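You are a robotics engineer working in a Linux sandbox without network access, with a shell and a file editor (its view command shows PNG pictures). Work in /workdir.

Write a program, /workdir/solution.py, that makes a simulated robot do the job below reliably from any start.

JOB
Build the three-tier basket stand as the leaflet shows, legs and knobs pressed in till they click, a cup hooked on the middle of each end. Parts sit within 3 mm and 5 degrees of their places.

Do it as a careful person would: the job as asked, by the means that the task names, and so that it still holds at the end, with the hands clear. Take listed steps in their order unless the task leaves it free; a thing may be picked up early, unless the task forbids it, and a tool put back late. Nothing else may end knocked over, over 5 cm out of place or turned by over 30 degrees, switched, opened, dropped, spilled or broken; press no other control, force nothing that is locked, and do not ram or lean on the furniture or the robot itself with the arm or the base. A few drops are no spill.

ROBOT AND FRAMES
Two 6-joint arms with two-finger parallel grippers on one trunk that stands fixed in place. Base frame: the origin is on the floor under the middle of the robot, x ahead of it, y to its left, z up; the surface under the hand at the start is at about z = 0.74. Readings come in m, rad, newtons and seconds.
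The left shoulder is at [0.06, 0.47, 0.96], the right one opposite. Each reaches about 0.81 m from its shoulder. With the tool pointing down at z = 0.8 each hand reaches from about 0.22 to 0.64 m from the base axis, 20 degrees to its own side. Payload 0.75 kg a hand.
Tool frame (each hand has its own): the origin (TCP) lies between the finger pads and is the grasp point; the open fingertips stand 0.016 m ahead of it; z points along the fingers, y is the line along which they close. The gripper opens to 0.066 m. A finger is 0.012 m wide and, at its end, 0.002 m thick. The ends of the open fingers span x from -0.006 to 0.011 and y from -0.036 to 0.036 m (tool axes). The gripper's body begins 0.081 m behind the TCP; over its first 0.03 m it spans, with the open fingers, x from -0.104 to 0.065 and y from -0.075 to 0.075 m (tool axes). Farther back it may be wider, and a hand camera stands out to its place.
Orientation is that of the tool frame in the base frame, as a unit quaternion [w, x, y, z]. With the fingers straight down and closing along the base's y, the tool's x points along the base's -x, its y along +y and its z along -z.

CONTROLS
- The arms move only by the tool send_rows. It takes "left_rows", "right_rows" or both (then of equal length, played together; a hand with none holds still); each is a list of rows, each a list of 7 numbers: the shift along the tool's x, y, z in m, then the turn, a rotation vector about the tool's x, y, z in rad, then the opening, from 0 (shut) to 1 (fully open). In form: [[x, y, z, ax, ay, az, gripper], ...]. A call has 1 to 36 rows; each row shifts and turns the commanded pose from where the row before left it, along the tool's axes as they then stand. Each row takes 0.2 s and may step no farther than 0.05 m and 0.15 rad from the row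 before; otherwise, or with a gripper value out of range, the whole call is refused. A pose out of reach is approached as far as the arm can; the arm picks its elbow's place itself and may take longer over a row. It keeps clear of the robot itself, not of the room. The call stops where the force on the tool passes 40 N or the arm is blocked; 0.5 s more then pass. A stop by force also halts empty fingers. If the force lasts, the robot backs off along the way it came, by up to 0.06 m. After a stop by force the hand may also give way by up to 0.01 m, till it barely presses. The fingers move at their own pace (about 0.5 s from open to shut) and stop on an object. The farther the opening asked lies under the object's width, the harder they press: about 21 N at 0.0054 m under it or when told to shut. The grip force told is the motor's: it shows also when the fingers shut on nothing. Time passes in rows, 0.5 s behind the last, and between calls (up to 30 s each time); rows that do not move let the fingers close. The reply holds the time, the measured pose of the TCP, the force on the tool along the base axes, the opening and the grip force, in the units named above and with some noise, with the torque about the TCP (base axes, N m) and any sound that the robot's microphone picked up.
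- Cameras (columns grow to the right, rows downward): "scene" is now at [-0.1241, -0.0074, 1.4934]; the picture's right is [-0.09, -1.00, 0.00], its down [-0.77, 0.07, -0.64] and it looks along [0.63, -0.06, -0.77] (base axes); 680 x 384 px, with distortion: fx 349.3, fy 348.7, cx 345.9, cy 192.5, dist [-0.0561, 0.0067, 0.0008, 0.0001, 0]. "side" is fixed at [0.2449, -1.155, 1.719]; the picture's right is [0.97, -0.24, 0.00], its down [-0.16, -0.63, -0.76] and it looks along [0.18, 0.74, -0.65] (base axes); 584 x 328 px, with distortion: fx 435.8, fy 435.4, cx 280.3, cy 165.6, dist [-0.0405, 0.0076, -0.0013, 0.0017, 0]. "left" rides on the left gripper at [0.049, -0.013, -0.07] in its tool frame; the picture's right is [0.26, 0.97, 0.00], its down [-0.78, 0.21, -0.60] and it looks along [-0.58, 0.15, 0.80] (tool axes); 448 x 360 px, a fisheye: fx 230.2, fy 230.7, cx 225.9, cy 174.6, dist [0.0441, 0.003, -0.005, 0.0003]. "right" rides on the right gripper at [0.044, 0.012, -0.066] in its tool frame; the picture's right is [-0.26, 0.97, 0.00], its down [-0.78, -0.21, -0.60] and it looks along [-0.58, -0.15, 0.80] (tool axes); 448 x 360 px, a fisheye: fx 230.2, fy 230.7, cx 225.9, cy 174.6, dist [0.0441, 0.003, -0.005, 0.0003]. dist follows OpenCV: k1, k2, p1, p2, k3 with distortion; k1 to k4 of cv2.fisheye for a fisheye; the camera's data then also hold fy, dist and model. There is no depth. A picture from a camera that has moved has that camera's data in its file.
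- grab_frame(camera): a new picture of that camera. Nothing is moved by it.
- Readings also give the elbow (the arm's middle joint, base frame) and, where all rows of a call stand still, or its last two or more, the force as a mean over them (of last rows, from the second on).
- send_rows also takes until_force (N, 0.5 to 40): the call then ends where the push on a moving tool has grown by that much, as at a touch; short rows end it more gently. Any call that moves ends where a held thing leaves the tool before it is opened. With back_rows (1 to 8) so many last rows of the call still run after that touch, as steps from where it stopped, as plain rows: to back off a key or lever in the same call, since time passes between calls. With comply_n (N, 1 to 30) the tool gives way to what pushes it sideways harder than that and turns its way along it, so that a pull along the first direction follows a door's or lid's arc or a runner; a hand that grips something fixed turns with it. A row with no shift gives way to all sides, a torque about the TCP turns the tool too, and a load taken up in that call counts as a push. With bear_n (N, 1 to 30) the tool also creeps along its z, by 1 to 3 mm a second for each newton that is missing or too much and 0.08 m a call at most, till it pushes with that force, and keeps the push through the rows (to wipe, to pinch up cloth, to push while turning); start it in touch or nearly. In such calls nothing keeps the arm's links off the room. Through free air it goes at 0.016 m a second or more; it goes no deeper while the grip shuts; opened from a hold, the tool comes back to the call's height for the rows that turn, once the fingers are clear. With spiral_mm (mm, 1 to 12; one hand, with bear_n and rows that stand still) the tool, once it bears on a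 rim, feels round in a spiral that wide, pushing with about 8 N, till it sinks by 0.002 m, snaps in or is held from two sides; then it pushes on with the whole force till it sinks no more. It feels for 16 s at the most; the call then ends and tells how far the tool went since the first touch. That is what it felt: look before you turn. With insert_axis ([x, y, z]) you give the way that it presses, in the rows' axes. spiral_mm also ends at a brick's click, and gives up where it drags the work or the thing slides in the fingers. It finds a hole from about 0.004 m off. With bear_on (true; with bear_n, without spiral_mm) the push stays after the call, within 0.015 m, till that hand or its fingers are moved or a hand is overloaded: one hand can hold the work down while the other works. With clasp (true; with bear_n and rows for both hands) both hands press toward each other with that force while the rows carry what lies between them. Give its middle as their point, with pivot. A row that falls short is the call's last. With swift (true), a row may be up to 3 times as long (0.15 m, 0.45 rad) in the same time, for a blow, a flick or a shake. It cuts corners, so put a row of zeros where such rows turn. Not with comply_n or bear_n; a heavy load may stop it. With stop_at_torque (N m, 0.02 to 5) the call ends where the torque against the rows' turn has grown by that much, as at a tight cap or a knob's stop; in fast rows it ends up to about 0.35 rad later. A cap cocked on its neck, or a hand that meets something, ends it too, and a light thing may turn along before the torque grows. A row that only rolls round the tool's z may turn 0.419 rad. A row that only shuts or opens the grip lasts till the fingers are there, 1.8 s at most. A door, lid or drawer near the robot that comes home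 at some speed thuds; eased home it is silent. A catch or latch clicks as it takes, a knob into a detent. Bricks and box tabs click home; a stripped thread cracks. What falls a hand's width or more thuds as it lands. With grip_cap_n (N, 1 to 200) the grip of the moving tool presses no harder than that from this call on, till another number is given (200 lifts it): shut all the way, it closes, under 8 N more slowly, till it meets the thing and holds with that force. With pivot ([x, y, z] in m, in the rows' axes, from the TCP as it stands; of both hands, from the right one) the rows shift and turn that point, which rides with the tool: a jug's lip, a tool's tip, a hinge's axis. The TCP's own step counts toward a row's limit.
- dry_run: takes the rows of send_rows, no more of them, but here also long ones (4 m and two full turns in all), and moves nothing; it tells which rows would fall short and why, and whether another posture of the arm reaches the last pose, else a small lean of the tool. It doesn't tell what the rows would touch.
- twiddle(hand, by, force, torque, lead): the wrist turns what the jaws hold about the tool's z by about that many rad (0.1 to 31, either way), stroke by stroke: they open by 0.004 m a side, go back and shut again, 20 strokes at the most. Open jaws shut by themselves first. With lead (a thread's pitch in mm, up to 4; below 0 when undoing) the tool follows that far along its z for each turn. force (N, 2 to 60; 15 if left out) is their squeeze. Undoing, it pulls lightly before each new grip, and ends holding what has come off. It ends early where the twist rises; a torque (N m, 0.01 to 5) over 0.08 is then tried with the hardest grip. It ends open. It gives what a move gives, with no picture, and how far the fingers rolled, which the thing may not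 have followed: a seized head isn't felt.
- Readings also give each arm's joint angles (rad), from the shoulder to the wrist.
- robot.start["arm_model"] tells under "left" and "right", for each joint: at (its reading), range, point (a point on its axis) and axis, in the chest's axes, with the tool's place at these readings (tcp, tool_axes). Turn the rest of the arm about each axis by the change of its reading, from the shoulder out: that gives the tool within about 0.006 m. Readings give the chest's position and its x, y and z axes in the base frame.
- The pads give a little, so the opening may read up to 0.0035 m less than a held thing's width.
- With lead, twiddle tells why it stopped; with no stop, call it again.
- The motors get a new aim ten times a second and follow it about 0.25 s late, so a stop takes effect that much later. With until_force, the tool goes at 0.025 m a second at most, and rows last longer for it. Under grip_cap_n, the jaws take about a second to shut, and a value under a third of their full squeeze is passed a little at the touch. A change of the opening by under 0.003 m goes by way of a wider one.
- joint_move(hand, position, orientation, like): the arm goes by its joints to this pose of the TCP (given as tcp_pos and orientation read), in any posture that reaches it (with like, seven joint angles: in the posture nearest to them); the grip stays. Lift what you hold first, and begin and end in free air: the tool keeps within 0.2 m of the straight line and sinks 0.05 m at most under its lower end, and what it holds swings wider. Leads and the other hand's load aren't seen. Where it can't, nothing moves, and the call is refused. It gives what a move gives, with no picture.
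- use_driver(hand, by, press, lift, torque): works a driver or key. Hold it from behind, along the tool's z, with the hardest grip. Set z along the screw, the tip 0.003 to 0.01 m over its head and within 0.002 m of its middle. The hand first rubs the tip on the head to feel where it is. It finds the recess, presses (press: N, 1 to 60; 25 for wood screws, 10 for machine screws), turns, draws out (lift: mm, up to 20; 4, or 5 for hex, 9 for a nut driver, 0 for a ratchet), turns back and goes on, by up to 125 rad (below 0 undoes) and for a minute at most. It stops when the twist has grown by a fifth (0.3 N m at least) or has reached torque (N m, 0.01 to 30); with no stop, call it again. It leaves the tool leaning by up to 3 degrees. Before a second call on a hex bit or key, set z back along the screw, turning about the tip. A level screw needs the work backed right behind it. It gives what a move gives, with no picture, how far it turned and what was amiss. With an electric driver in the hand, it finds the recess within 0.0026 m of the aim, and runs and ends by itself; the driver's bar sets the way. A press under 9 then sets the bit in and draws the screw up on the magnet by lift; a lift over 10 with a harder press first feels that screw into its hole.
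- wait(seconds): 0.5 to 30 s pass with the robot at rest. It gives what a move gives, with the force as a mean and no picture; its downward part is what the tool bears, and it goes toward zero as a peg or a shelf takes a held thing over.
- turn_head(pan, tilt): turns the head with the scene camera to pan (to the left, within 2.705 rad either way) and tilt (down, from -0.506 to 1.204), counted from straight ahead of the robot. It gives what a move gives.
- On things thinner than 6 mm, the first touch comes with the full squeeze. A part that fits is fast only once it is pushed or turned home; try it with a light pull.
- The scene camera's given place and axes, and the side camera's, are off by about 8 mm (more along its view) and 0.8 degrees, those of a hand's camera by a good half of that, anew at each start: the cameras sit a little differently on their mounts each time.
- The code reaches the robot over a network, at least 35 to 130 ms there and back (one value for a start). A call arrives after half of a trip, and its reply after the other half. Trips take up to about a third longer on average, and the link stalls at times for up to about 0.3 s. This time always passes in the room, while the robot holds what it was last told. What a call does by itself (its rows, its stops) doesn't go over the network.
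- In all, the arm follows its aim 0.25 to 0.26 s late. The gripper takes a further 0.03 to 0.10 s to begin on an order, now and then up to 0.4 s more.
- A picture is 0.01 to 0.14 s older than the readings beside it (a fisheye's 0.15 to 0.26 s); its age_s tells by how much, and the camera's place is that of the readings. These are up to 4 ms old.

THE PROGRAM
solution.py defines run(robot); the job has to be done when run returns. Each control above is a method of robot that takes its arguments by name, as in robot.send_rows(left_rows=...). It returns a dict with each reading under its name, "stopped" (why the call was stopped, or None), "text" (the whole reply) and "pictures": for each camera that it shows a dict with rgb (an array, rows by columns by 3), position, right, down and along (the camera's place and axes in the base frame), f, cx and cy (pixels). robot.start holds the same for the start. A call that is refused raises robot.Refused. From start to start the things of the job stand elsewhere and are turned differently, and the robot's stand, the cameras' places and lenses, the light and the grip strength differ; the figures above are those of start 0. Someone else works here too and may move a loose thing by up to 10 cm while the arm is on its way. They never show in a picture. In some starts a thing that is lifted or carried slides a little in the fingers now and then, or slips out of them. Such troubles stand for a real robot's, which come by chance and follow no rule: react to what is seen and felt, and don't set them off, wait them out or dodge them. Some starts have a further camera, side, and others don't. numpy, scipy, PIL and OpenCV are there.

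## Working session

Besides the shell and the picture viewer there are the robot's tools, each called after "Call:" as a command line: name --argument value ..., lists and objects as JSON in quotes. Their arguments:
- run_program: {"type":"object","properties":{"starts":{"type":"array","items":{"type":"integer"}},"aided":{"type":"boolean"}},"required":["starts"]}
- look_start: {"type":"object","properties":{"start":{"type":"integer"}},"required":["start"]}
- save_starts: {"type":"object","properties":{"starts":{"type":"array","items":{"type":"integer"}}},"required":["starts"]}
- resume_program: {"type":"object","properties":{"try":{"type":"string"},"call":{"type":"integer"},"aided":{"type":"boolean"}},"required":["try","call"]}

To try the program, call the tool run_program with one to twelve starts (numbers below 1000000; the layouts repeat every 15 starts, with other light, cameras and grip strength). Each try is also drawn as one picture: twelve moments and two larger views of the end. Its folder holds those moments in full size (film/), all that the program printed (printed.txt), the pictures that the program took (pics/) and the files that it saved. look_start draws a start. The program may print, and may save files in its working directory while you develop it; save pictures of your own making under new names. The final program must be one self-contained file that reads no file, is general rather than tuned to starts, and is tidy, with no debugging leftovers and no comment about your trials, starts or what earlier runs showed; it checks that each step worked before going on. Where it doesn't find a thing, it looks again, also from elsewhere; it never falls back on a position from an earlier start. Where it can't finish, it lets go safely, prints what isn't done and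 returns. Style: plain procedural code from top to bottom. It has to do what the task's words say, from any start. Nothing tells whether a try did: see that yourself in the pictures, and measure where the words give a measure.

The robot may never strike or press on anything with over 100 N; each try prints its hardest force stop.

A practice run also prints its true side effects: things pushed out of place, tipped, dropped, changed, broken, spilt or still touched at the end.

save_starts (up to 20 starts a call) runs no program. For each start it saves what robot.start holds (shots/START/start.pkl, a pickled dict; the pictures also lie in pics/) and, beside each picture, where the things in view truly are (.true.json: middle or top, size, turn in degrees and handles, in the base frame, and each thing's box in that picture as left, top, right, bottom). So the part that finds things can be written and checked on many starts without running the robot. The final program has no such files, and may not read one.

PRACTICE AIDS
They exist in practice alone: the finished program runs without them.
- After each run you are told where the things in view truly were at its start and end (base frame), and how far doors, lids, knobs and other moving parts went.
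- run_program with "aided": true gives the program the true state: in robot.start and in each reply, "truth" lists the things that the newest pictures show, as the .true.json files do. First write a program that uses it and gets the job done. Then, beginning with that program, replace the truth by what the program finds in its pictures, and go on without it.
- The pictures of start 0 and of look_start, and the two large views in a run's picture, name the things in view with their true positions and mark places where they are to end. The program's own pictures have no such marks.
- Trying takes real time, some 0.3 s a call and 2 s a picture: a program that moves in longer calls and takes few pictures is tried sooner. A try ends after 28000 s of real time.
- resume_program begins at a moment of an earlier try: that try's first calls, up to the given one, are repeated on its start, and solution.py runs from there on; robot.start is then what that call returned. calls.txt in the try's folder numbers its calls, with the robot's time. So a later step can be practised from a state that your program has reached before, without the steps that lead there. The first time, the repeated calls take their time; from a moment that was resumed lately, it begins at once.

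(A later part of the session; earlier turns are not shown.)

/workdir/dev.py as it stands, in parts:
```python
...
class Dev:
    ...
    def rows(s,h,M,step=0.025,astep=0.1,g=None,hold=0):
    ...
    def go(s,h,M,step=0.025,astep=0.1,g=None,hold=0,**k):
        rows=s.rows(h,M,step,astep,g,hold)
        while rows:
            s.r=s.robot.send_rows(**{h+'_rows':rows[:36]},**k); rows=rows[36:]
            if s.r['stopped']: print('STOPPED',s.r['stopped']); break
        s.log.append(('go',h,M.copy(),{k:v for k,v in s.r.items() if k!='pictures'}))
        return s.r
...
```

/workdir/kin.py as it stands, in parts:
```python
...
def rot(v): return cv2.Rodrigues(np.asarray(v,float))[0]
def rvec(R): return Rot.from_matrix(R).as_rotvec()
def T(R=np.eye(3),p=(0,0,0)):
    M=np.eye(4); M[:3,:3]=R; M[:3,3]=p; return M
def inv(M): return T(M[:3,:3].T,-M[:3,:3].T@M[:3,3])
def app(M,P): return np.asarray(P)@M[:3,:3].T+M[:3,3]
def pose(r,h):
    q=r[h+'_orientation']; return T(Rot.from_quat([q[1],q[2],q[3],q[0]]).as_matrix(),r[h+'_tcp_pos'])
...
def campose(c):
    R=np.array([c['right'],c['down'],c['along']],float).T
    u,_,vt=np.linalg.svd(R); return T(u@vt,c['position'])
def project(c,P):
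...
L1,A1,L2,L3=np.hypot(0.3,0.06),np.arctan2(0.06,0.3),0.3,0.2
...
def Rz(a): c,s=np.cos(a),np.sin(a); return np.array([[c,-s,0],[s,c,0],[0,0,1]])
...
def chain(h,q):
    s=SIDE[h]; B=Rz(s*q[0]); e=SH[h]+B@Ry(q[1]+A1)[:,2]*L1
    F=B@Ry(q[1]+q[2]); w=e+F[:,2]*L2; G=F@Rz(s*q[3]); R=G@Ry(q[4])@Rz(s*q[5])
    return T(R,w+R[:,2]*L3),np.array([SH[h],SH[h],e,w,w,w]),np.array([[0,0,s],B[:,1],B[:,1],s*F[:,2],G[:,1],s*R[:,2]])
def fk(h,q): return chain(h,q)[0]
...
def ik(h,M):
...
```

View /workdir/tmp/a.png

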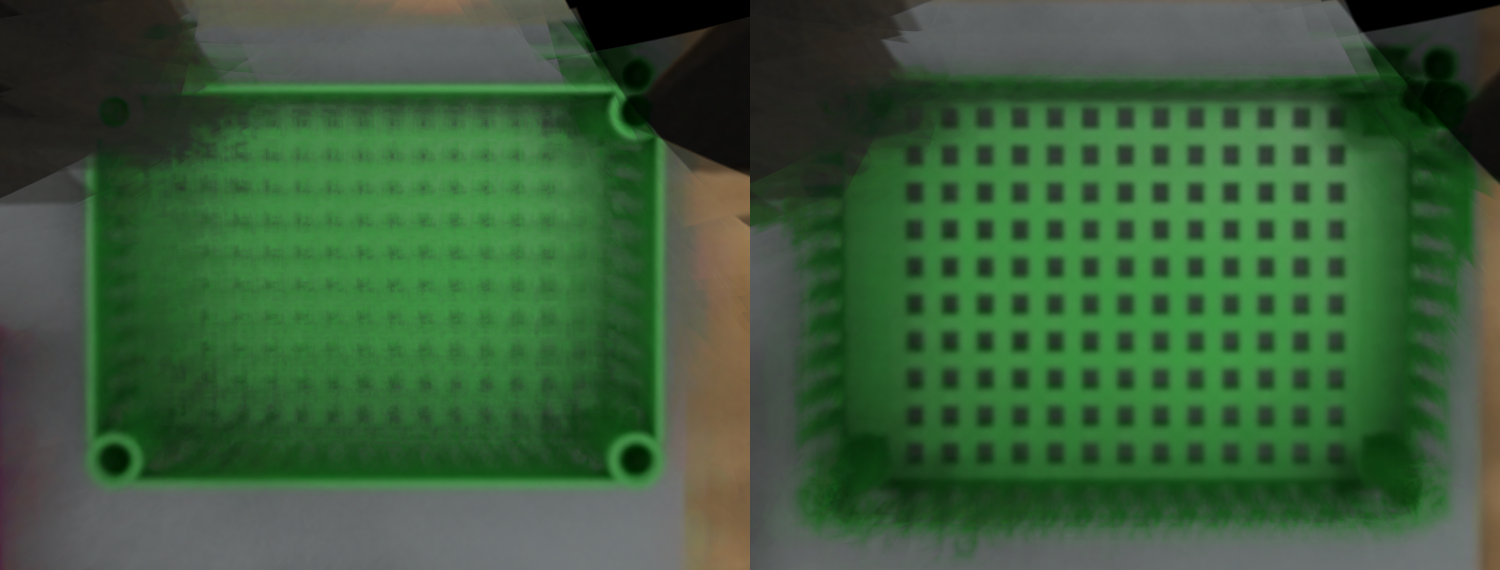

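```bash
cd /workdir; cat > t5.py <<'E'
import pickle
from kin import *
from scipy.optimize import least_squares
np.set_printoptions(linewidth=200,suppress=True,precision=2)
G,Ms=pickle.load(open('tmp/ba.pkl','rb'))
obs=pickle.load(open('tmp/obs0.pkl','rb'))
for h,sl in (('right',slice(0,26)),('left',slice(26,52))):
    O=obs[sl]; MM=Ms[sl]
    Q=np.array([ik(h,pose(o[5],h)) for o in O]); C=inv(pose(O[0][5],h))@campose(O[0][2])
    def meas(i,sc):
        M=MM[i].copy(); M[:3,3]*=sc
        return O[i][3]@T(p=[0,0,0.035-G['zr']*sc])@inv(M)
    def grav(q):
        a=np.sin(q[1]+A1); b=np.sin(q[1]+q[2]); M,P,A=chain(h,q); z=M[:3,2]
        t=[np.cross(v,[0,0,-1]) for v in (P[2]-P[1],P[3]-P[2],z*0.1)]
        return np.array([0,(2.2*t[0]+1.3*t[1]+.8*t[2])@A[1],(1.3*t[1]+.8*t[2])@A[2],.8*t[2]@A[3],.8*t[2]@A[4],0])
    def f(x,mode):
        out=[]
        for i,q in enumerate(Q):
            dq=x[:6].copy()
            if mode>0: dq+=x[13:19]*grav(q)
            if mode>1: dq+=x[19:25]*np.tanh(grav(q)/0.005)*[0,0,0,1,1,0]
            P=fk(h,q+dq); E=inv(P)@meas(i,x[12])@inv(C@T(rot(x[6:9]),x[9:12]))
            out.append(np.r_[E[:3,3]*1000,np.degrees(rvec(E[:3,:3]))*3])
        return np.r_[np.ravel(out),(x-x0)*3]
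    x0=np.zeros(25); x0[12]=1.04
    r0=f(x0,0)[:-25].reshape(-1,6)/[1,1,1,3,3,3]; print(h,'raw mean',r0.mean(0),'sd',r0.std(0))
    for mode in range(3):
        s=least_squares(f,x0,args=(mode,),loss='soft_l1'); r=s.fun[:-25].reshape(-1,6)/[1,1,1,3,3,3]
        print(mode,'dq deg',np.degrees(s.x[:6]),'cam',np.degrees(s.x[6:9]),s.x[9:12]*1000,'scale',round(s.x[12],4),'comp',np.degrees(s.x[13:19]),np.degrees(s.x[19:25]),'res',r.std(0))
    print(np.c_[np.degrees(Q),r][:14])
E
python3 t5.py
```

```text
right raw mean [  3.73   4.71 -17.69   1.29   0.43   1.57] sd [2.79 2.44 1.24 1.23 1.85 0.59]
0 dq deg [ 1.21  0.57 -0.63 -2.98  0.82 -9.46] cam [-0.18 -7.98 10.99] [ 15.86   9.3  -19.16] scale 1.0532 comp [0. 0. 0. 0. 0. 0.] [0. 0. 0. 0. 0. 0.] res [3.1  1.18 0.87 0.24 0.13 0.1 ]
1 dq deg [ 1.2   0.85 -0.83 -2.98  0.73 -9.63] cam [-0.18 -8.08 11.12] [ 15.98   9.44 -18.97] scale 1.051 comp [ 0.   -0.45  0.7  -4.4  -3.42  0.  ] [0. 0. 0. 0. 0. 0.] res [3.08 1.16 0.85 0.25 0.15 0.09]
2 dq deg [ 1.2   0.84 -0.87 -2.98  0.73 -9.41] cam [-0.17 -7.95 10.94] [ 15.78   9.35 -18.95] scale 1.0508 comp [-0.   -0.45  0.79 -2.53 -4.73 -0.  ] [ 0.   -0.    0.   -0.04  0.03  0.  ] res [3.06 1.16 0.85 0.25 0.15 0.09]
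[[ -5.48  -3.04 130.1   31.62  48.33 -90.01  -0.04   0.77   0.29   0.44   0.05  -0.01]
 [ 15.11  10.47 110.89   2.87  59.88  28.12  -0.44   0.41  -0.02   0.2    0.05   0.01]
 [ 22.93 -38.85 156.32  -6.15  29.03  27.17  -0.05   0.33   1.2    0.45  -0.26   0.29]
 [ 17.81   4.91 118.82   0.19  51.44  41.49   0.46  -0.09  -0.16  -0.01  -0.24   0.02]
 [ 18.45  16.63 101.8   -1.49  69.88   2.8   -0.56  -0.07   0.04  -0.14   0.11   0.05]
 [ 15.16   5.39 112.33   1.47  61.28 -70.27  -0.1   -0.03  -0.48  -0.05   0.26   0.02]
 [ 18.66   6.13 102.32  -3.54  75.42 -59.28  -0.08  -1.04  -0.28  -0.28  -0.04  -0.09]
 [ 14.31 -14.52 141.32   4.15  30.3  -60.16   0.73   0.3    0.03   0.18  -0.02   0.03]
 [ 12.19   3.3  116.96   6.02  56.44 -54.97  -0.27  -0.31  -0.46  -0.09   0.2    0.05]
 [ 53.43  -8.1  128.24 -34.42  64.24  25.5    0.65  -0.4    1.84  -0.22   0.06  -0.14]
 [ 35.28 -38.09 153.47 -23.26  37.11  39.03   0.77   0.08   1.09  -0.01  -0.18   0.02]
 [ 21.26  14.2   92.72  -1.37  83.17  37.    -1.31   0.87  -0.07   0.1    0.08  -0.08]
 [ 13.65  -0.51 112.78   2.78  65.64 -47.35  -0.53  -0.55  -0.15  -0.08   0.08  -0.02]
 [ 31.87  -3.43 124.25 -17.51  50.73  95.44  -0.24   0.41   1.02   0.04  -0.19  -0.03]]
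left raw mean [-15.55   3.55  10.86  -1.46   0.77   0.65] sd [6.86 6.3  2.14 0.54 1.32 0.39]
0 dq deg [  0.47   1.15  -1.51  -1.59   1.69 -12.6 ] cam [  0.46   7.85 -10.3 ] [-8.35  4.4  25.88] scale 0.9949 comp [0. 0. 0. 0. 0. 0.] [0. 0. 0. 0. 0. 0.] res [6.88 5.55 2.15 0.23 0.21 0.09]
1 dq deg [ 0.52  2.15 -7.41 -1.62  1.64 -9.59] cam [ 0.43  6.09 -7.94] [-6.28  2.32 28.25] scale 0.9775 comp [ -0.    -1.3   16.12  11.   -20.04   0.  ] [0. 0. 0. 0. 0. 0.] res [6.8  5.27 1.64 0.26 0.2  0.12]
2 dq deg [ 0.52  2.15 -7.42 -1.62  1.64 -9.63] cam [ 0.43  6.11 -7.97] [-6.3   2.32 28.24] scale 0.9775 comp [  0.    -1.29  16.15  12.26 -20.09  -0.  ] [ 0.    0.   -0.   -0.03  0.    0.  ] res [6.8  5.26 1.64 0.26 0.21 0.12]
[[ 32.03 -10.75 127.32   2.69  43.55  -6.17  -0.26  -0.11   1.69  -0.21  -0.23  -0.02]
 [ 38.21  43.58  59.62  -5.35 100.88  78.83  -1.32  10.9    5.08   0.05  -0.26   0.09]
 [ 27.41  27.25  84.35   8.26  79.18  55.32  -0.4    2.04  -0.27  -0.11  -0.07  -0.11]
 [ 39.19  -9.38 120.11  -7.94  55.41 -27.71  -0.67   0.99   2.53  -0.43  -0.42  -0.11]
 [ 45.07  -7.16 120.67 -12.64  52.66  49.1    5.59  11.06  -0.66   0.04  -0.17  -0.12]
 [ 59.52  -2.3  123.04 -32.72  53.2   87.41   2.05  -2.13  -0.9    0.06  -0.12   0.11]
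 [ 33.22  23.84  91.61   0.77  70.71   3.47  23.23   4.16   1.46   0.21   0.31   0.03]
 [ 42.14  10.72  96.05  -6.69  72.87  82.93   5.17  -0.27  -0.19   0.26   0.25   0.05]
 [ 42.52  11.39  98.19  -8.68  68.95  83.21   5.88  -0.2   -1.91  -0.01   0.12   0.06]
 [ 30.95   6.63 107.67   3.63  60.05 -38.25  -1.14  -1.17   0.01  -0.19   0.08  -0.06]
 [ 34.35  23.06  79.66  -0.78  87.49  -7.81   7.61  -9.36   3.77   0.6   -0.12   0.26]
 [ 70.35  -1.74 125.08 -40.29  60.72  57.63  -0.62  -2.43   1.55   0.25  -0.38   0.3 ]
 [ 34.2   16.79 102.41  -1.    59.59  45.6    0.81   3.29  -1.21  -0.42   0.2    0.11]
 [ 26.46  20.64  94.7   10.2   69.5  -12.1    0.1   -0.26  -0.73   0.28   0.22  -0.21]]
```

```bash
cd /workdir; cat > t6.py <<'E'
import pickle
from kin import *
G,Ms=pickle.load(open('tmp/ba.pkl','rb'))
pics=[l for l in pickle.load(open('runs/004_start0/log.pkl','rb')) if l[0]=='pic']
sc=1.049
MM=[]
for M in Ms[:26]:
    M=M.copy(); M[:3,3]*=sc; MM.append(M@T(p=[0,0,G['zr']*sc-0.035]))
def view(c,M,P):
    uv=project(c,app(M,P)).astype(np.float32); return cv2.remap(c['rgb'],uv[...,0],uv[...,1],cv2.INTER_CUBIC)
s=1/6000; rows=[]
for ax,sg,off,inner in ((1,1,.069,1),(1,-1,.069,0),(0,1,.099,1),(0,-1,.099,1)):
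    U,Z=np.meshgrid(np.arange(-.11,.11,s),np.arange(.04,-.005,-s))
    P=np.stack([U,U*0+sg*off,Z] if ax==1 else [U*0+sg*off,U,Z],-1)
    sc_=[]
    for l,M in zip(pics,MM):
        e=inv(M)[:3,3]; d=(sg*off-e[ax])*sg*(1 if inner else -1); sc_.append(d/np.linalg.norm(e)**2)
    idx=np.argsort(sc_)[::-1][:5]
    im=np.median([view(pics[i][3],MM[i],P) for i in idx],0); im=np.clip(im*1.6,0,255).astype(np.uint8)
    for z in (0,0.035): im[int((.04-z)*6000),::6]=(255,0,0)
    for u in np.arange(-.1,.101,.01): im[-8:,int((u+.11)*6000)]=(255,255,0)
    rows.append(im)
cv2.imwrite('tmp/a.png',np.vstack(rows)[...,::-1])
E
python3 t6.py
```

```text
(no output)
```

View /workdir/tmp/a.png

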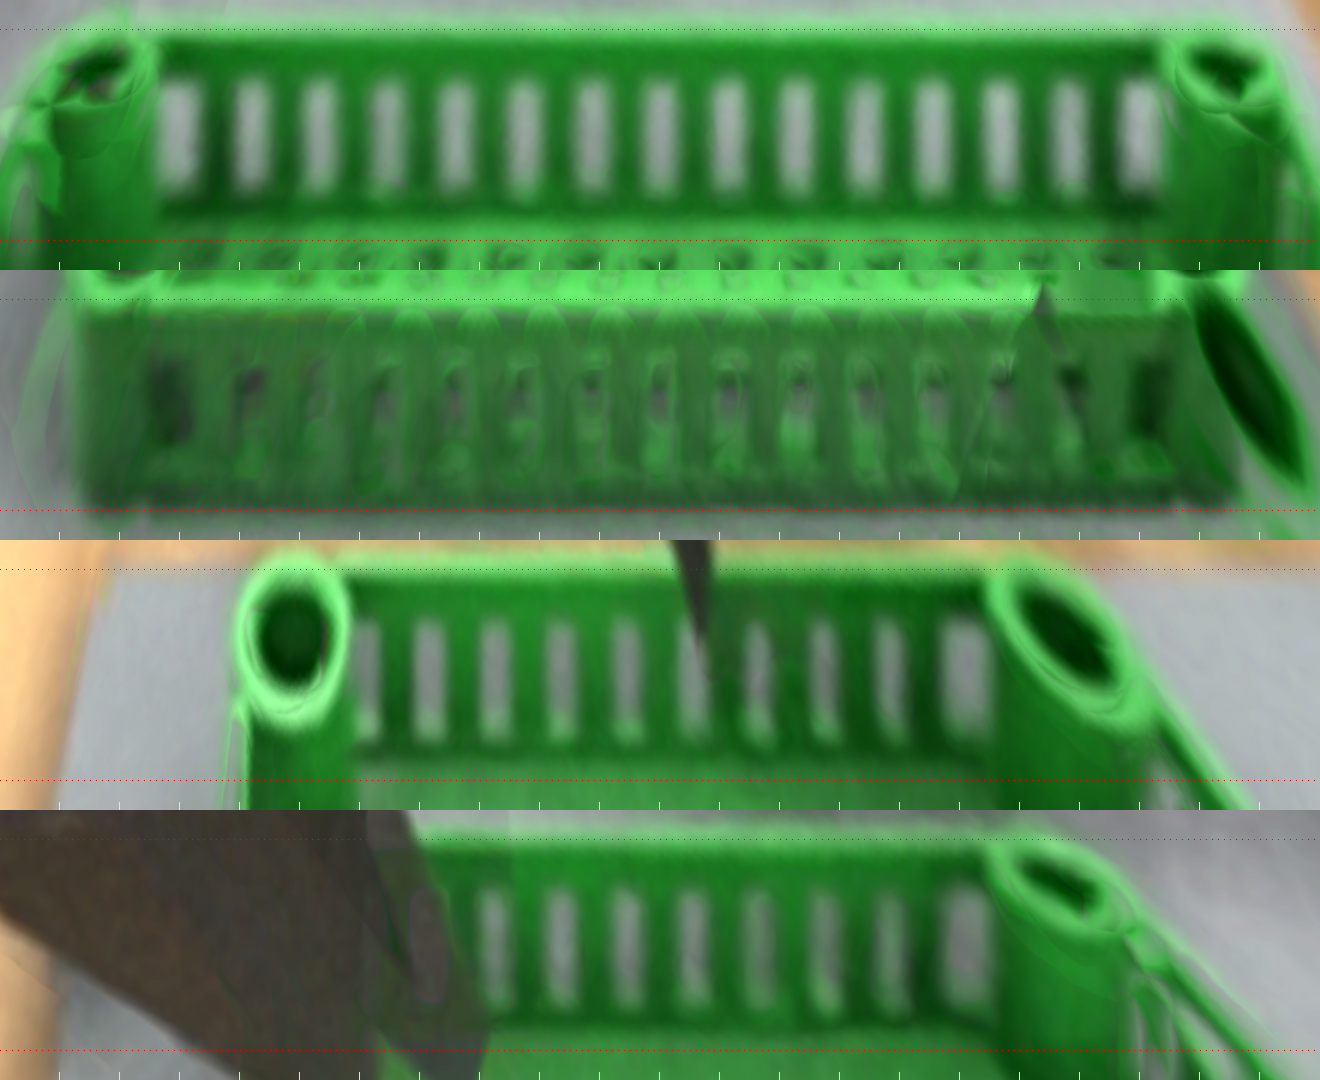

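```bash
cd /workdir
cat > t7.py <<'E'
import pickle,json
from kin import *
for n in range(15):
    s=pickle.load(open(f'shots/{n}/start.pkl','rb')); line=f'{n:2d}'
    for cam in ('scene','left','right'):
        rgb=s['pictures'][cam]['rgb']; hsv=cv2.cvtColor(rgb.astype(np.float32)/255,cv2.COLOR_RGB2HSV); H,S,V=hsv[...,0],hsv[...,1],hsv[...,2]
        line+=' | '+cam[0]
        for nm,lo,hi,smin in (('Y',38,60,.68),('G',100,150,.5),('P',310,350,.5),('W',20,42,.3)):
            m=(H>lo)&(H<hi)&(S>smin)&(V>.25)
            if nm=='W': m&=S<.66
            line+=f' {nm}{np.median(H[m]):3.0f},{np.median(S[m]):.2f},{np.median(V[m]):.2f}' if m.sum()>200 else ' '+'-'*14
    print(line.replace('0.','.'))
E
python3 t7.py
```

```text
 0 | s Y 45,.79,.52 G124,.56,.37 P334,.64,.46 W 33,.46,.53 | l Y 44,.77,.56 -------------- P337,.59,.40 W 34,.47,.57 | r Y 44,.75,.55 G123,.55,.38 P334,.65,.48 W 33,.44,.54
 1 | s Y 46,.76,.66 G119,.56,.44 P338,.63,.59 W 38,.49,.64 | l Y 44,.76,.77 G116,.58,.46 P342,.63,.53 W 35,.50,.69 | r Y 43,.77,.72 G116,.55,.45 P339,.66,.65 W 33,.49,.67
 2 | s Y 44,.77,.54 G121,.57,.39 P336,.64,.53 W 34,.47,.58 | l Y 43,.77,.66 -------------- P338,.65,.59 W 32,.49,.63 | r Y 44,.77,.47 G122,.57,.37 P335,.65,.51 W 34,.45,.53
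 3 | s Y 44,.78,.55 G121,.57,.37 P336,.64,.48 W 33,.48,.58 | l Y 44,.76,.53 -------------- P336,.64,.44 W 34,.47,.53 | r Y 42,.77,.57 G118,.54,.38 P338,.66,.51 W 31,.48,.58
 4 | s Y 44,.78,.52 G124,.58,.40 P333,.63,.53 W 32,.44,.61 | l Y 46,.76,.56 -------------- P331,.61,.55 W 35,.41,.58 | r Y 44,.77,.44 G122,.58,.34 P334,.66,.49 W 34,.45,.53
 5 | s Y 46,.79,.50 G125,.57,.41 P333,.63,.52 W 35,.44,.58 | l Y 44,.75,.56 G122,.57,.38 P335,.63,.55 W 34,.46,.57 | r Y 44,.76,.58 G120,.54,.41 P337,.64,.54 W 33,.46,.56
 6 | s Y 41,.79,.50 G116,.55,.39 P340,.67,.45 W 31,.52,.55 | l Y 45,.78,.48 G120,.62,.31 P332,.61,.49 W 36,.43,.52 | r Y 44,.76,.60 G122,.55,.42 P335,.63,.60 W 33,.44,.69
 7 | s Y 46,.84,.47 G122,.56,.34 P336,.64,.43 W 36,.48,.48 | l Y 43,.79,.58 -------------- P340,.65,.51 W 34,.52,.56 | r Y 44,.86,.38 G118,.56,.36 P339,.67,.48 W 34,.49,.52
 8 | s Y 41,.78,.64 G115,.55,.36 P341,.66,.55 W 32,.51,.58 | l Y 42,.79,.62 -------------- P342,.65,.40 W 32,.53,.56 | r Y 44,.80,.57 G119,.57,.37 P337,.66,.59 W 35,.48,.59
 9 | s Y 46,.79,.60 G125,.55,.43 P333,.62,.55 W 34,.44,.59 | l Y 47,.77,.58 G125,.59,.35 P333,.60,.36 W 37,.43,.54 | r Y 45,.82,.45 G121,.56,.38 P336,.66,.50 W 34,.47,.52
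10 | s Y 44,.77,.59 G121,.56,.42 P337,.63,.55 W 34,.48,.60 | l Y 45,.76,.63 -------------- P335,.63,.48 W 34,.46,.58 | r Y 45,.77,.54 G122,.55,.42 P336,.64,.52 W 36,.45,.56
11 | s Y 44,.77,.56 G122,.56,.42 P335,.63,.59 W 34,.46,.66 | l Y 45,.75,.70 G122,.58,.38 P335,.59,.50 W 34,.43,.67 | r Y 44,.74,.63 G126,.55,.43 P331,.62,.64 W 33,.40,.67
12 | s Y 42,.79,.55 G118,.56,.41 P338,.65,.46 W 31,.49,.58 | l Y 42,.80,.57 -------------- P341,.65,.37 W 31,.52,.49 | r Y 43,.82,.51 G119,.54,.39 P337,.65,.48 W 34,.47,.59
13 | s Y 44,.79,.54 G119,.56,.38 P337,.66,.53 W 34,.49,.60 | l Y 46,.74,.55 G123,.59,.35 P335,.63,.48 W 36,.44,.54 | r Y 44,.80,.43 G120,.55,.35 P336,.66,.49 W 34,.48,.48
14 | s Y 43,.78,.63 G119,.56,.38 P338,.65,.55 W 33,.49,.64 | l Y 41,.78,.67 G115,.62,.31 P341,.66,.44 W 31,.52,.60 | r Y 43,.76,.59 G118,.54,.38 P338,.67,.53 W 32,.50,.53
```

```bash
cd /workdir; cat > vis.py <<'E'
from kin import *
EX,EY,EZ=np.eye(3)
TOP=0.035
TUBES=np.array([[a*0.091,b*0.061,TOP] for a in(-1,1) for b in(-1,1)])
PITCH=np.array([0.01227,0.01303]); FLOOR=0.0042
WALL=[0.0985,0.0685]; SLOTZ=0.0175; SLOTP=[0.011,0.01135]
STEP=0.0006
def lattice(extra=0):
    ij=np.mgrid[-extra:13+extra,-extra:10+extra].reshape(2,-1).T
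    return ij,np.c_[(ij-[6,4.5])*PITCH,np.full(len(ij),FLOOR)]
def stencil(w,h,dark):
    X,Y=np.meshgrid(np.arange(-w,w+1)*STEP,np.arange(-h,h+1)*STEP)
    return cv2.GaussianBlur(np.clip(dark(X,Y)/STEP+0.5,0,1).astype(np.float32),(0,0),1.1),np.hypot(X,Y)
HOLE=stencil(10,10,lambda X,Y:np.maximum(abs(X),abs(Y))-0.0031)[0]
SLOT=stencil(9,22,lambda X,Y:np.maximum(abs(X)-0.0027,abs(Y)-0.009))[0]
RING,_r=stencil(15,15,lambda X,Y:np.hypot(X,Y)-0.006); RING_MASK=(_r<0.0085).astype(np.float32)
def paint(pic,colour):
    r,g,b=np.moveaxis(pic['rgb'].astype(np.float32),2,0)
    F={'pink':lambda:np.minimum(r-g,2.6*(b-g)+12),'yellow':lambda:np.minimum(r,g)-1.55*b,'green':lambda:g-np.maximum(r,b),'blue':lambda:b-np.maximum(r,g)}[colour]()
    return np.maximum(F,0)
def sample(pic,F,P):
    uv=project(pic,P).astype(np.float32); flat=uv.reshape(-1,uv.shape[-2],2)
    return cv2.remap(F,flat[...,0],flat[...,1],cv2.INTER_LINEAR).reshape(uv.shape[:-1]+F.shape[2:])
def inside(pic,P,margin=6):
    uv=project(pic,P); h,w=pic['rgb'].shape[:2]
    return (P[...,2]>0.01)&(uv[...,0]>margin)&(uv[...,0]<w-margin)&(uv[...,1]>margin)&(uv[...,1]<h-margin)
def match(pic,F,M,C,e1,e2,tpl,reach,least,mask=None,slant=0.3):
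    eye=inv(M)[:3,3]; d=eye-C; n=np.cross(e1,e2)
    idx=np.flatnonzero(inside(pic,app(M,C))&(abs(d@n)>slant*np.linalg.norm(d,axis=1)))
    if not len(idx): return idx,np.zeros((0,2))
    h,w=tpl.shape[0]//2+reach,tpl.shape[1]//2+reach; k=2*reach+1
    X,Y=np.meshgrid(np.arange(-w,w+1)*STEP,np.arange(-h,h+1)*STEP)
    A=sample(pic,F,app(M,C[idx])[:,None,None]+(X[...,None]*e1+Y[...,None]*e2)@M[:3,:3].T)
    S=np.nan_to_num(cv2.matchTemplate(A.reshape(-1,2*w+1),tpl,cv2.TM_CCOEFF_NORMED,mask=mask),posinf=0,neginf=0)
    S=np.pad(S,((0,tpl.shape[0]-1),(0,0))).reshape(len(idx),-1,k)[:,:k]
    j,i=np.unravel_index(S.reshape(len(idx),-1).argmax(1),(k,k)); m=np.arange(len(idx))
    ok=(np.minimum(i,j)>0)&(np.maximum(i,j)<k-1)&(S[m,j,i]>least)&(A.std((1,2))>2.5)
    m,i,j=m[ok],i[ok],j[ok]
    top=lambda a,b,c:0.5*(a-c)/(a-2*b+c-1e-9)
    a=i+top(S[m,j,i-1],S[m,j,i],S[m,j,i+1])-reach; b=j+top(S[m,j-1,i],S[m,j,i],S[m,j+1,i])-reach
    return idx[m],project(pic,app(M,C[idx[m]]+STEP*(a[:,None]*e1+b[:,None]*e2)))
def shift(x): return T(rot(x[3:6]),x[:3])
def gap(M): return np.r_[M[:3,3],rvec(M[:3,:3])]
def solve(f,x,loose,rounds=6,soft=1.0):
    # robust Gauss-Newton; f gives residuals in sigmas, loose the prior's sigmas about 0
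    x=np.array(x,float); P=np.diag(1/np.asarray(loose,float)**2)
    for _ in range(rounds):
        r=f(x); J=np.array([(f(x+e)-r)/1e-6 for e in np.eye(len(x))*1e-6]).T
        w=1/(1+(r/(2.5*soft))**2); H=J.T@(J*w[:,None])+P
        x-=np.linalg.solve(H,J.T@(w*r)+P@x)
    return x,np.linalg.inv(H),f(x)
def walls():
    for ax in(0,1):
        u=(np.arange(8)-3.5)*SLOTP[0] if ax==0 else (np.arange(13)-6)*SLOTP[1]
        for s in(-1,1):
            e=(EY,EX)[ax]; yield u[:,None]*e+s*WALL[ax]*(EX,EY)[ax]+SLOTZ*EZ,e
def marks(pic,F,M,reach):
    H=lattice()[1]; i,uv=match(pic,F,M,H,EX,EY,HOLE,reach,0.72); P=[H[i]]; U=[uv]; W=[np.full(len(i),0.35)]; kind=[np.zeros(len(i))]
    i,uv=match(pic,F,M,TUBES,EX,EY,RING,reach+1,0.72,RING_MASK); P.append(TUBES[i]); U.append(uv); W.append(np.full(len(i),0.25)); kind.append(np.ones(len(i)))
    for C,e in walls():
        i,uv=match(pic,F,M,C,e,EZ,SLOT,reach,0.72,slant=0.5); P.append(C[i]); U.append(uv); W.append(np.full(len(i),0.8)); kind.append(np.full(len(i),2))
    return [np.concatenate(v) for v in (P,U,W,kind)]
def pnp(pic,M,P,U,W,loose=(0.03,0.03,0.03,0.1,0.1,0.1),soft=1.0):
    x,cov,r=solve(lambda x:((project(pic,app(M@shift(x),P))-U)/W[:,None]).ravel(),np.zeros(6),loose,soft=soft)
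    return M@shift(x),cov,np.hypot(*r.reshape(-1,2).T)
def lock_on(pic,F,M):
    ij,H=lattice(3); best=None
    for ox,oy in((0,0),(0.5,0.5),(0.5,0),(0,0.5)):
        Mi=M@T(p=[ox*PITCH[0],oy*PITCH[1],0]); i,uv=match(pic,F,Mi,H,EX,EY,HOLE,7,0.75)
        if len(i)>=8:
            near=(np.linalg.norm(H[i][:,None]-H[i],axis=2)<0.02).sum(1)-np.linalg.norm(H[i]-H[i].mean(0),axis=1)*10
            if best is None or near.max()>best[0]: best=(near.max(),Mi,H[i][near.argmax()])
    if best is None: return None
    _,M0,seed=best; M=M0
    for radius in(0.02,0.035,0.06,0.2):
        part=np.flatnonzero(np.linalg.norm(H-seed,axis=1)<radius)
        i,uv=match(pic,F,M,H[part],EX,EY,HOLE,7 if radius<0.05 else 5,0.72)
        if len(i)<4: return None
        M,_,r=pnp(pic,M,H[part][i],uv,np.full(len(i),0.35),soft=3)
    got=ij[part][i][r<3]; votes=[]
    for d in np.mgrid[-3:4,-3:4].reshape(2,-1).T:
        votes.append((np.all((got-d>=0)&(got-d<[13,10]),1).sum(),d))
    most=max(v for v,_ in votes); scored=[]
    for v,d in votes:
        if v>=most-2:
            Mi=M@T(p=[*(d*PITCH),0]); kind=marks(pic,F,Mi,3)[3]
            scored.append((v+6*(kind==1).sum()+0.5*(kind==2).sum()-0.01*d@d,Mi))
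    return max(scored,key=lambda s:s[0])[1]
def see_basket(pic,colour,M,search=True):
    F=paint(pic,colour)
    if search: M=lock_on(pic,F,M)
    if M is None: return None
    for reach in(5,3):
        P,U,W,kind=marks(pic,F,M,reach)
        if len(P)<8: return None
        M,cov,r=pnp(pic,M,P,U,W)
    return dict(pose=M,cov=cov,count=[int(((kind==k)&(r<3)).sum()) for k in range(3)],marks=(P,U,W,kind,r))
E
cat > t8.py <<'E'
import pickle,sys,time
from vis import *
obs=[]; t0=time.time()
for run in sys.argv[2:]:
    for l in pickle.load(open(f'runs/{run}/log.pkl','rb')):
        if l[0]!='pic': continue
        t=[t for t in l[5] if t['name']==l[2]][0]; c=l[3]
        B=T(Rz(np.radians(t['yaw'])),[*t['centre'][:2],0.749])
        r=see_basket(c,l[2].split()[0],inv(campose(c))@B)
        if r: obs.append((run,l[1],{k:v for k,v in c.items() if k!='rgb'},B,r,l[4],l[6]))
        print(r and '%d/%d/%d'%tuple(r['count']),end=' ')
print(time.time()-t0)
pickle.dump(obs,open(sys.argv[1],'wb'))
E
export OMP_NUM_THREADS=1 OPENBLAS_NUM_THREADS=1; python3 t8.py tmp/obs0.pkl 004_start0 > tmp/o0 2>&1 & python3 t8.py tmp/obs1.pkl 004_start1; wait; cat tmp/o0
```

```text
126/1/21 119/2/6 128/1/8 120/3/8 118/2/8 128/3/3 130/3/0 125/3/11 125/3/11 123/3/10 128/2/8 127/2/0 129/3/8 128/3/21 130/3/0 128/3/8 126/3/16 116/1/21 129/3/0 120/2/14 126/3/0 120/2/12 124/3/4 128/2/0 130/3/0 123/2/8 117/1/21 116/2/21 116/2/13 117/1/12 116/2/14 128/2/0 123/1/6 121/1/4 124/1/7 128/1/0 100/1/10 114/2/1 125/2/0 103/2/0 125/2/10 118/2/8 127/2/0 115/1/13 116/2/13 119/0/8 122/2/7 115/0/0 113/1/21 121/0/0 120/2/4 128/2/18 8.107322454452515
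127/2/18 122/3/4 117/2/13 122/3/12 123/2/0 125/2/7 125/2/0 111/2/19 123/2/5 117/2/13 117/2/13 127/3/8 129/2/0 125/2/17 124/2/0 117/4/13 123/2/8 120/1/20 125/3/2 122/3/8 119/2/0 123/3/12 119/2/0 126/3/0 123/2/7 124/2/0 120/1/8 79/2/9 96/0/8 127/0/8 121/2/15 111/2/21 100/1/0 106/0/0 103/2/7 120/2/8 115/1/0 101/1/21 102/2/1 114/1/8 98/1/0 120/2/8 108/2/5 94/1/1 107/1/0 129/1/7 119/1/18 114/2/0 116/2/7 117/2/8 93/1/7 91/1/8 8.424705743789673
```

```bash
cd /workdir; cat > t9.py <<'E'
import pickle
from vis import *
np.set_printoptions(linewidth=200,suppress=True,precision=3)
obs=pickle.load(open('tmp/obs0.pkl','rb'))+pickle.load(open('tmp/obs1.pkl','rb'))
def warp(P,kind,g):
    P=P.copy(); m=kind==0; P[m,0]*=1+g[0]; P[m,1]*=1+g[1]; P[m,2]+=g[2]
    a=(kind==2)&(abs(P[:,0])>0.09); b=(kind==2)&~a
    P[a,0]+=np.sign(P[a,0])*g[3]; P[b,1]+=np.sign(P[b,1])*g[4]; P[kind==2,2]+=g[5]; P[a,1]*=1+g[6]; P[b,0]*=1+g[7]
    return P
for sel,nm in ((lambda o:o[1]=='right','green'),(lambda o:o[1]=='left','yellow')):
    A=np.zeros((8,8)); b=np.zeros(8); rs=[[],[],[]]
    for o in filter(sel,obs):
        P,U,W,kind,r=o[4]['marks']; M=o[4]['pose']; ok=r<3
        f=lambda x:((project(o[2],app(M@shift(x[:6]),warp(P,kind,x[6:])))-U)/W[:,None])[ok].ravel()
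        r0=f(np.zeros(14)); J=np.array([(f(e)-r0)/1e-6 for e in np.eye(14)*1e-6]).T
        Jp,Jg=J[:,:6],J[:,6:]; Q=np.eye(len(r0))-Jp@np.linalg.pinv(Jp); A+=Jg.T@Q@Jg; b+=Jg.T@Q@r0
        for k in range(3): rs[k]+=list((r*W)[(kind==k)&ok])
    g=-np.linalg.solve(A,b); print(nm,'pitch',PITCH*(1+g[:2])*1000,'floor',(FLOOR+g[2])*1000,'wall',(WALL+g[3:5])*1000,'slotz',(SLOTZ+g[5])*1000,SLOTP*(1+g[6:8])*1000,'rms',[np.sqrt(np.mean(np.square(v))).round(2) for v in rs])
def grav(h,q):
    M,P,A=chain(h,q); t=[np.cross(v,[0,0,-1]) for v in (P[2]-P[1],P[3]-P[2],M[:3,2]*0.1)]
    return np.array([0,(2.2*t[0]+1.3*t[1]+.8*t[2])@A[1],(1.3*t[1]+.8*t[2])@A[2],.8*t[2]@A[3],.8*t[2]@A[4],0])
np.set_printoptions(precision=2)
for run in ('004_start0','004_start1'):
  for h in SH:
    O=[o for o in obs if o[0]==run and o[1]==h]
    Q=np.array([ik(h,pose(o[5],h)) for o in O]); Qc=np.array([ik(h,o[6][h]) for o in O]); C=inv(pose(O[0][5],h))@campose(O[0][2])
    Gv=np.array([grav(h,q) for q in Q]); Sg=np.sign(np.diff(np.vstack([Q[:1],Q]),axis=0))
    def f(x,mode):
        out=[]
        for i,q in enumerate(Q):
            dq=np.r_[x[:5],0]
            if mode>0: dq=dq+x[14:20]*Gv[i]
            if mode>1: dq=dq+x[20:26]*Sg[i]
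            E=inv(fk(h,q+dq))@O[i][3]@T(Rz(x[13]),[x[11],x[12],0])@inv(O[i][4]['pose'])@inv(shift(x[5:11])@C)
            out.append(gap(E)*[1e3,1e3,1e3,200,200,200])
        return np.ravel(out)
    for mode in range(3):
        x,cov,r=solve(lambda x:f(x,mode),np.zeros(26),[.1]*5+[.03]*3+[.2]*3+[.0005,.0005,.005]+[.2]*6+[.05]*6); r=r.reshape(-1,6)/[1,1,1,3.49,3.49,3.49]
        print(run[-1],h[0],mode,'dq',np.degrees(x[:5]),'cam',x[5:8]*1000,np.degrees(x[8:11]),*(['g',np.degrees(x[15:19])] if mode else []),*(['b',np.degrees(x[20:26])] if mode>1 else []),'res',r.std(0))
E
python3 t9.py
```

```text
green pitch [12.263 13.024] floor 4.392183576784363 wall [98.542 68.625] slotz 17.60727532259763 [11.031 11.368] rms [np.float64(0.18), np.float64(0.28), np.float64(0.34)]
yellow pitch [12.263 13.03 ] floor 4.470264146475008 wall [98.671 68.624] slotz 18.186889015513675 [11.015 11.368] rms [np.float64(0.27), np.float64(0.4), np.float64(0.47)]
0 l 0 dq [ 0.28  0.5  -1.08 -1.52  2.03] cam [-16.85   3.76  10.58] [-0.06  0.33 -0.5 ] res [1.53 1.15 0.84 0.36 0.44 0.12]
0 l 1 dq [ 0.3   1.   -2.17 -1.53  1.97] cam [-16.88   3.89   9.93] [-0.04  0.31 -0.58] g [-0.55  2.88 -1.86 -2.27] res [1.52 1.1  0.58 0.37 0.46 0.12]
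0 l 2 dq [ 0.3   1.14 -2.48 -1.55  1.87] cam [-16.86   3.88   9.19] [-0.04  0.28 -0.54] g [-0.63  3.82 -3.76 -4.89] b [-0.1  -0.03 -0.03 -0.09 -0.06 -0.12] res [1.43 1.04 0.57 0.36 0.46 0.13]
0 r 0 dq [ 1.16  0.38 -0.36 -2.98  0.68] cam [  4.25   5.75 -20.2 ] [-0.12 -0.22  3.87] res [0.5  0.66 0.55 0.2  0.14 0.09]
0 r 1 dq [ 1.15  0.65 -0.51 -2.98  0.62] cam [  4.18   5.73 -20.59] [-0.12 -0.22  3.89] g [-0.38  0.41 -3.   -4.02] res [0.49 0.68 0.45 0.21 0.14 0.08]
0 r 2 dq [ 1.16  0.58 -0.54 -3.    0.65] cam [  4.2    5.77 -20.41] [-0.13 -0.23  3.89] g [-0.23  0.35 -3.04 -1.72] b [-0.02  0.04  0.1  -0.01  0.12 -0.01] res [0.41 0.63 0.51 0.2  0.13 0.09]
1 l 0 dq [-1.13  0.42 -0.42  1.99  0.84] cam [ 0.9  -0.48 -1.8 ] [-0.2  -0.49 -0.02] res [0.84 0.88 0.59 0.48 0.31 0.1 ]
1 l 1 dq [-1.15  0.66 -0.67  2.08  0.63] cam [ 1.03 -0.43 -3.1 ] [-0.29 -0.44 -0.08] g [ -0.16   0.95 -12.11  -7.8 ] res [0.81 0.88 0.63 0.45 0.25 0.11]
1 l 2 dq [-1.15  0.7  -0.29  2.09  0.6 ] cam [ 1.04 -0.41 -3.31] [-0.3  -0.45 -0.07] g [ -0.18  -0.04 -12.67  -8.02] b [-0.01 -0.03 -0.04 -0.01 -0.01  0.  ] res [0.8  0.87 0.62 0.45 0.25 0.11]
1 r 0 dq [ 1.91 -0.07  0.29 -4.39 -0.72] cam [ 4.72  0.33 -4.26] [ 0.24  0.19 -2.57] res [0.34 0.45 0.27 0.14 0.12 0.05]
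1 r 1 dq [ 1.91 -0.05  0.45 -4.38 -0.75] cam [ 4.69  0.3  -4.43] [ 0.25  0.19 -2.57] g [-0.02 -0.38 -0.92 -2.61] res [0.35 0.45 0.27 0.14 0.11 0.05]
1 r 2 dq [ 1.92 -0.06  0.42 -4.39 -0.73] cam [ 4.69  0.3  -4.28] [ 0.24  0.19 -2.57] g [-0.01 -0.38 -0.72 -1.87] b [0.01 0.04 0.05 0.02 0.05 0.01] res [0.34 0.42 0.27 0.14 0.09 0.05]
```

```bash
cd /workdir; cat > t10.py <<'E'
import pickle
from vis import *
ims=[]
for run in ('004_start0','004_start1'):
    log=[l for l in pickle.load(open(f'runs/{run}/log.pkl','rb')) if l[0]=='pic']
    for h in SH:
        st=np.array([l[3]['rgb'] for l in log if l[1]==h]).astype(float)
        m=np.clip((st.mean(0)/255)**0.6*330,0,255).astype(np.uint8)
        ims.append(cv2.resize(m[50:330,60:400],None,fx=2.2,fy=2.2,interpolation=cv2.INTER_CUBIC))
cv2.imwrite('tmp/a.png',np.vstack([np.hstack(ims[:2]),np.hstack(ims[2:])])[...,::-1])
E
python3 t10.py
```

```text
(no output)
```

View /workdir/tmp/a.png

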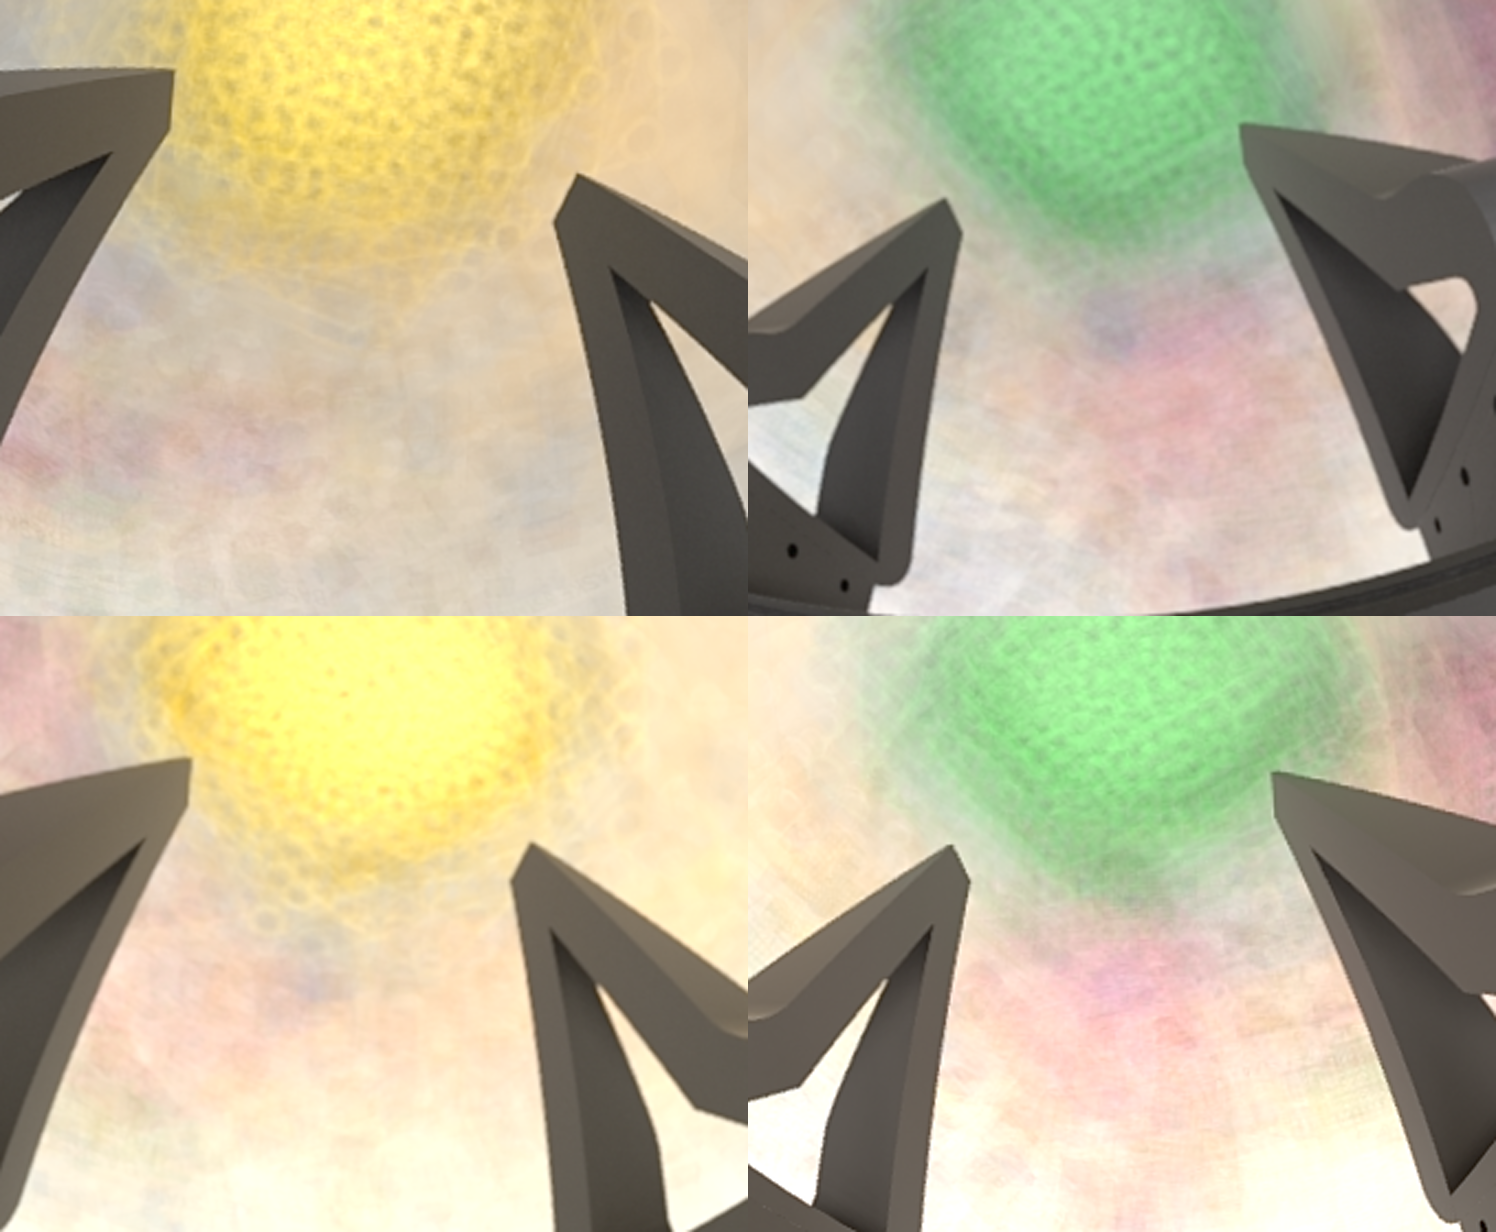

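```bash
cd /workdir; sed -i 's/PITCH=np.array(\[0.01227,0.01303\]); FLOOR=0.0042/PITCH=np.array([0.012263,0.013026]); FLOOR=0.0044/; s/WALL=\[0.0985,0.0685\]; SLOTZ=0.0175; SLOTP=\[0.011,0.01135\]/WALL=[0.0986,0.0686]; SLOTZ=0.0177; SLOTP=[0.01102,0.01137]/' vis.py
cat >> vis.py <<'E'
FINGER=np.array([[0.016,0.045,-0.010],[0.006,0.0335,0.016],[-0.006,0.033,0.016],[-0.022,0.033,-0.035]])
def finger_edges(FINGER=FINGER):
    P,D=[],[]
    for s in(-1,1):
        V=FINGER*[1,s,1]
        for a,b,n in zip(V[:-1],V[1:],(8,4,14)):
            t=(np.arange(n)+1.0)/(n+1); P.append(a+t[:,None]*(b-a)); D.append(np.tile(s*(b-a)/np.linalg.norm(b-a),(n,1)))
    return np.vstack(P),np.vstack(D)
def normals(pic,M,P,D):
    uv=project(pic,app(M,P)); t=project(pic,app(M,P+D*1e-4))-uv; t/=np.linalg.norm(t,axis=-1,keepdims=True)
    return uv,np.stack([t[...,1],-t[...,0]],-1)
def pixels(F,uv):
    uv=uv.astype(np.float32); flat=uv.reshape(-1,uv.shape[-2],2)
    return np.vstack([cv2.remap(F,f[...,0],f[...,1],cv2.INTER_LINEAR,borderMode=cv2.BORDER_REPLICATE) for f in np.array_split(flat,len(flat)//30000+1)]).reshape(uv.shape[:-1]+F.shape[2:])
def steepest(F,uv,n,reach):
    # where F rises most along n
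    s=np.arange(-reach-1.5,reach+1.6,0.5); A=pixels(F,uv[:,None]+s[:,None]*n[:,None])
    g=(A[:,4:]-A[:,:-4]+A[:,3:-1]-A[:,1:-3])/3; i=g[:,1:-1].argmax(1)+1; m=np.arange(len(uv))
    a,b,c=g[m,i-1],g[m,i],g[m,i+1]
    return s[2:-2][i]+0.5*np.clip(0.5*(a-c)/(a-2*b+c-1e-9),-1,1),b
E
cat > t11.py <<'E'
import pickle
from vis import *
np.set_printoptions(linewidth=200,suppress=True,precision=2)
obs=pickle.load(open('tmp/obs0.pkl','rb'))+pickle.load(open('tmp/obs1.pkl','rb'))
S=[]
for run in ('004_start0','004_start1'):
  log=[l for l in pickle.load(open(f'runs/{run}/log.pkl','rb')) if l[0]=='pic']
  for h in SH:
    O=[o for o in obs if o[0]==run and o[1]==h]
    Q=np.array([ik(h,pose(o[5],h)) for o in O]); C=inv(pose(O[0][5],h))@campose(O[0][2])
    def f(x):
        return np.ravel([gap(inv(fk(h,q+x[:6]))@O[i][3]@T(Rz(x[11]),[x[9],x[10],0])@inv(O[i][4]['pose'])@inv(T(p=x[6:9])@C@T(rot(x[12:15]))))*[1e3,1e3,1e3,200,200,200] for i,q in enumerate(Q)])
    x,cov,r=solve(f,np.zeros(15),[.1]*6+[.03]*3+[.0005,.0005,.005]+[.006]*3)
    C=T(p=x[6:9])@C@T(rot(x[12:15])); print(np.degrees(x[:6]),C[:3,3]*1000,np.sqrt(np.diag(cov))[6:9]*1000)
    m=np.array([l[3]['rgb'] for l in log if l[1]==h]).astype(np.float32).mean((0,3))
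    S.append((O[0][2],C,m))
pickle.dump(S,open('tmp/fing.pkl','wb'))
ims=[]
for c,C,m in S:
    for s in (-1,1):
        Z,X=np.meshgrid(np.arange(-.06,.03,1/4000),np.arange(-.035,.035,1/4000))
        im=pixels(m,project(c,app(inv(C),np.stack([X,X*0+s*.033,Z],-1)))); im=np.clip(im*3,0,255).astype(np.uint8)
        im[140,::4]=255; im[::4,240]=255; im[::4,304]=255; ims.append(im)
cv2.imwrite('tmp/a.png',np.vstack([np.hstack(ims[:4]),np.hstack(ims[4:])]))
E
python3 t11.py
```

```text
[ 0.28  0.52 -1.09 -1.52  2.05  0.48] [ 31.75  -9.79 -59.85] [0.35 0.39 0.61]
[ 1.16  0.38 -0.36 -2.98  0.68  3.86] [ 49.2   16.64 -86.29] [0.31 0.43 0.54]
[-1.12  0.41 -0.4   1.97  0.83  0.01] [ 49.67 -12.95 -72.59] [0.31 0.43 0.62]
[ 1.92 -0.07  0.28 -4.4  -0.72 -2.56] [ 51.36  14.08 -75.47] [0.3  0.43 0.52]
```

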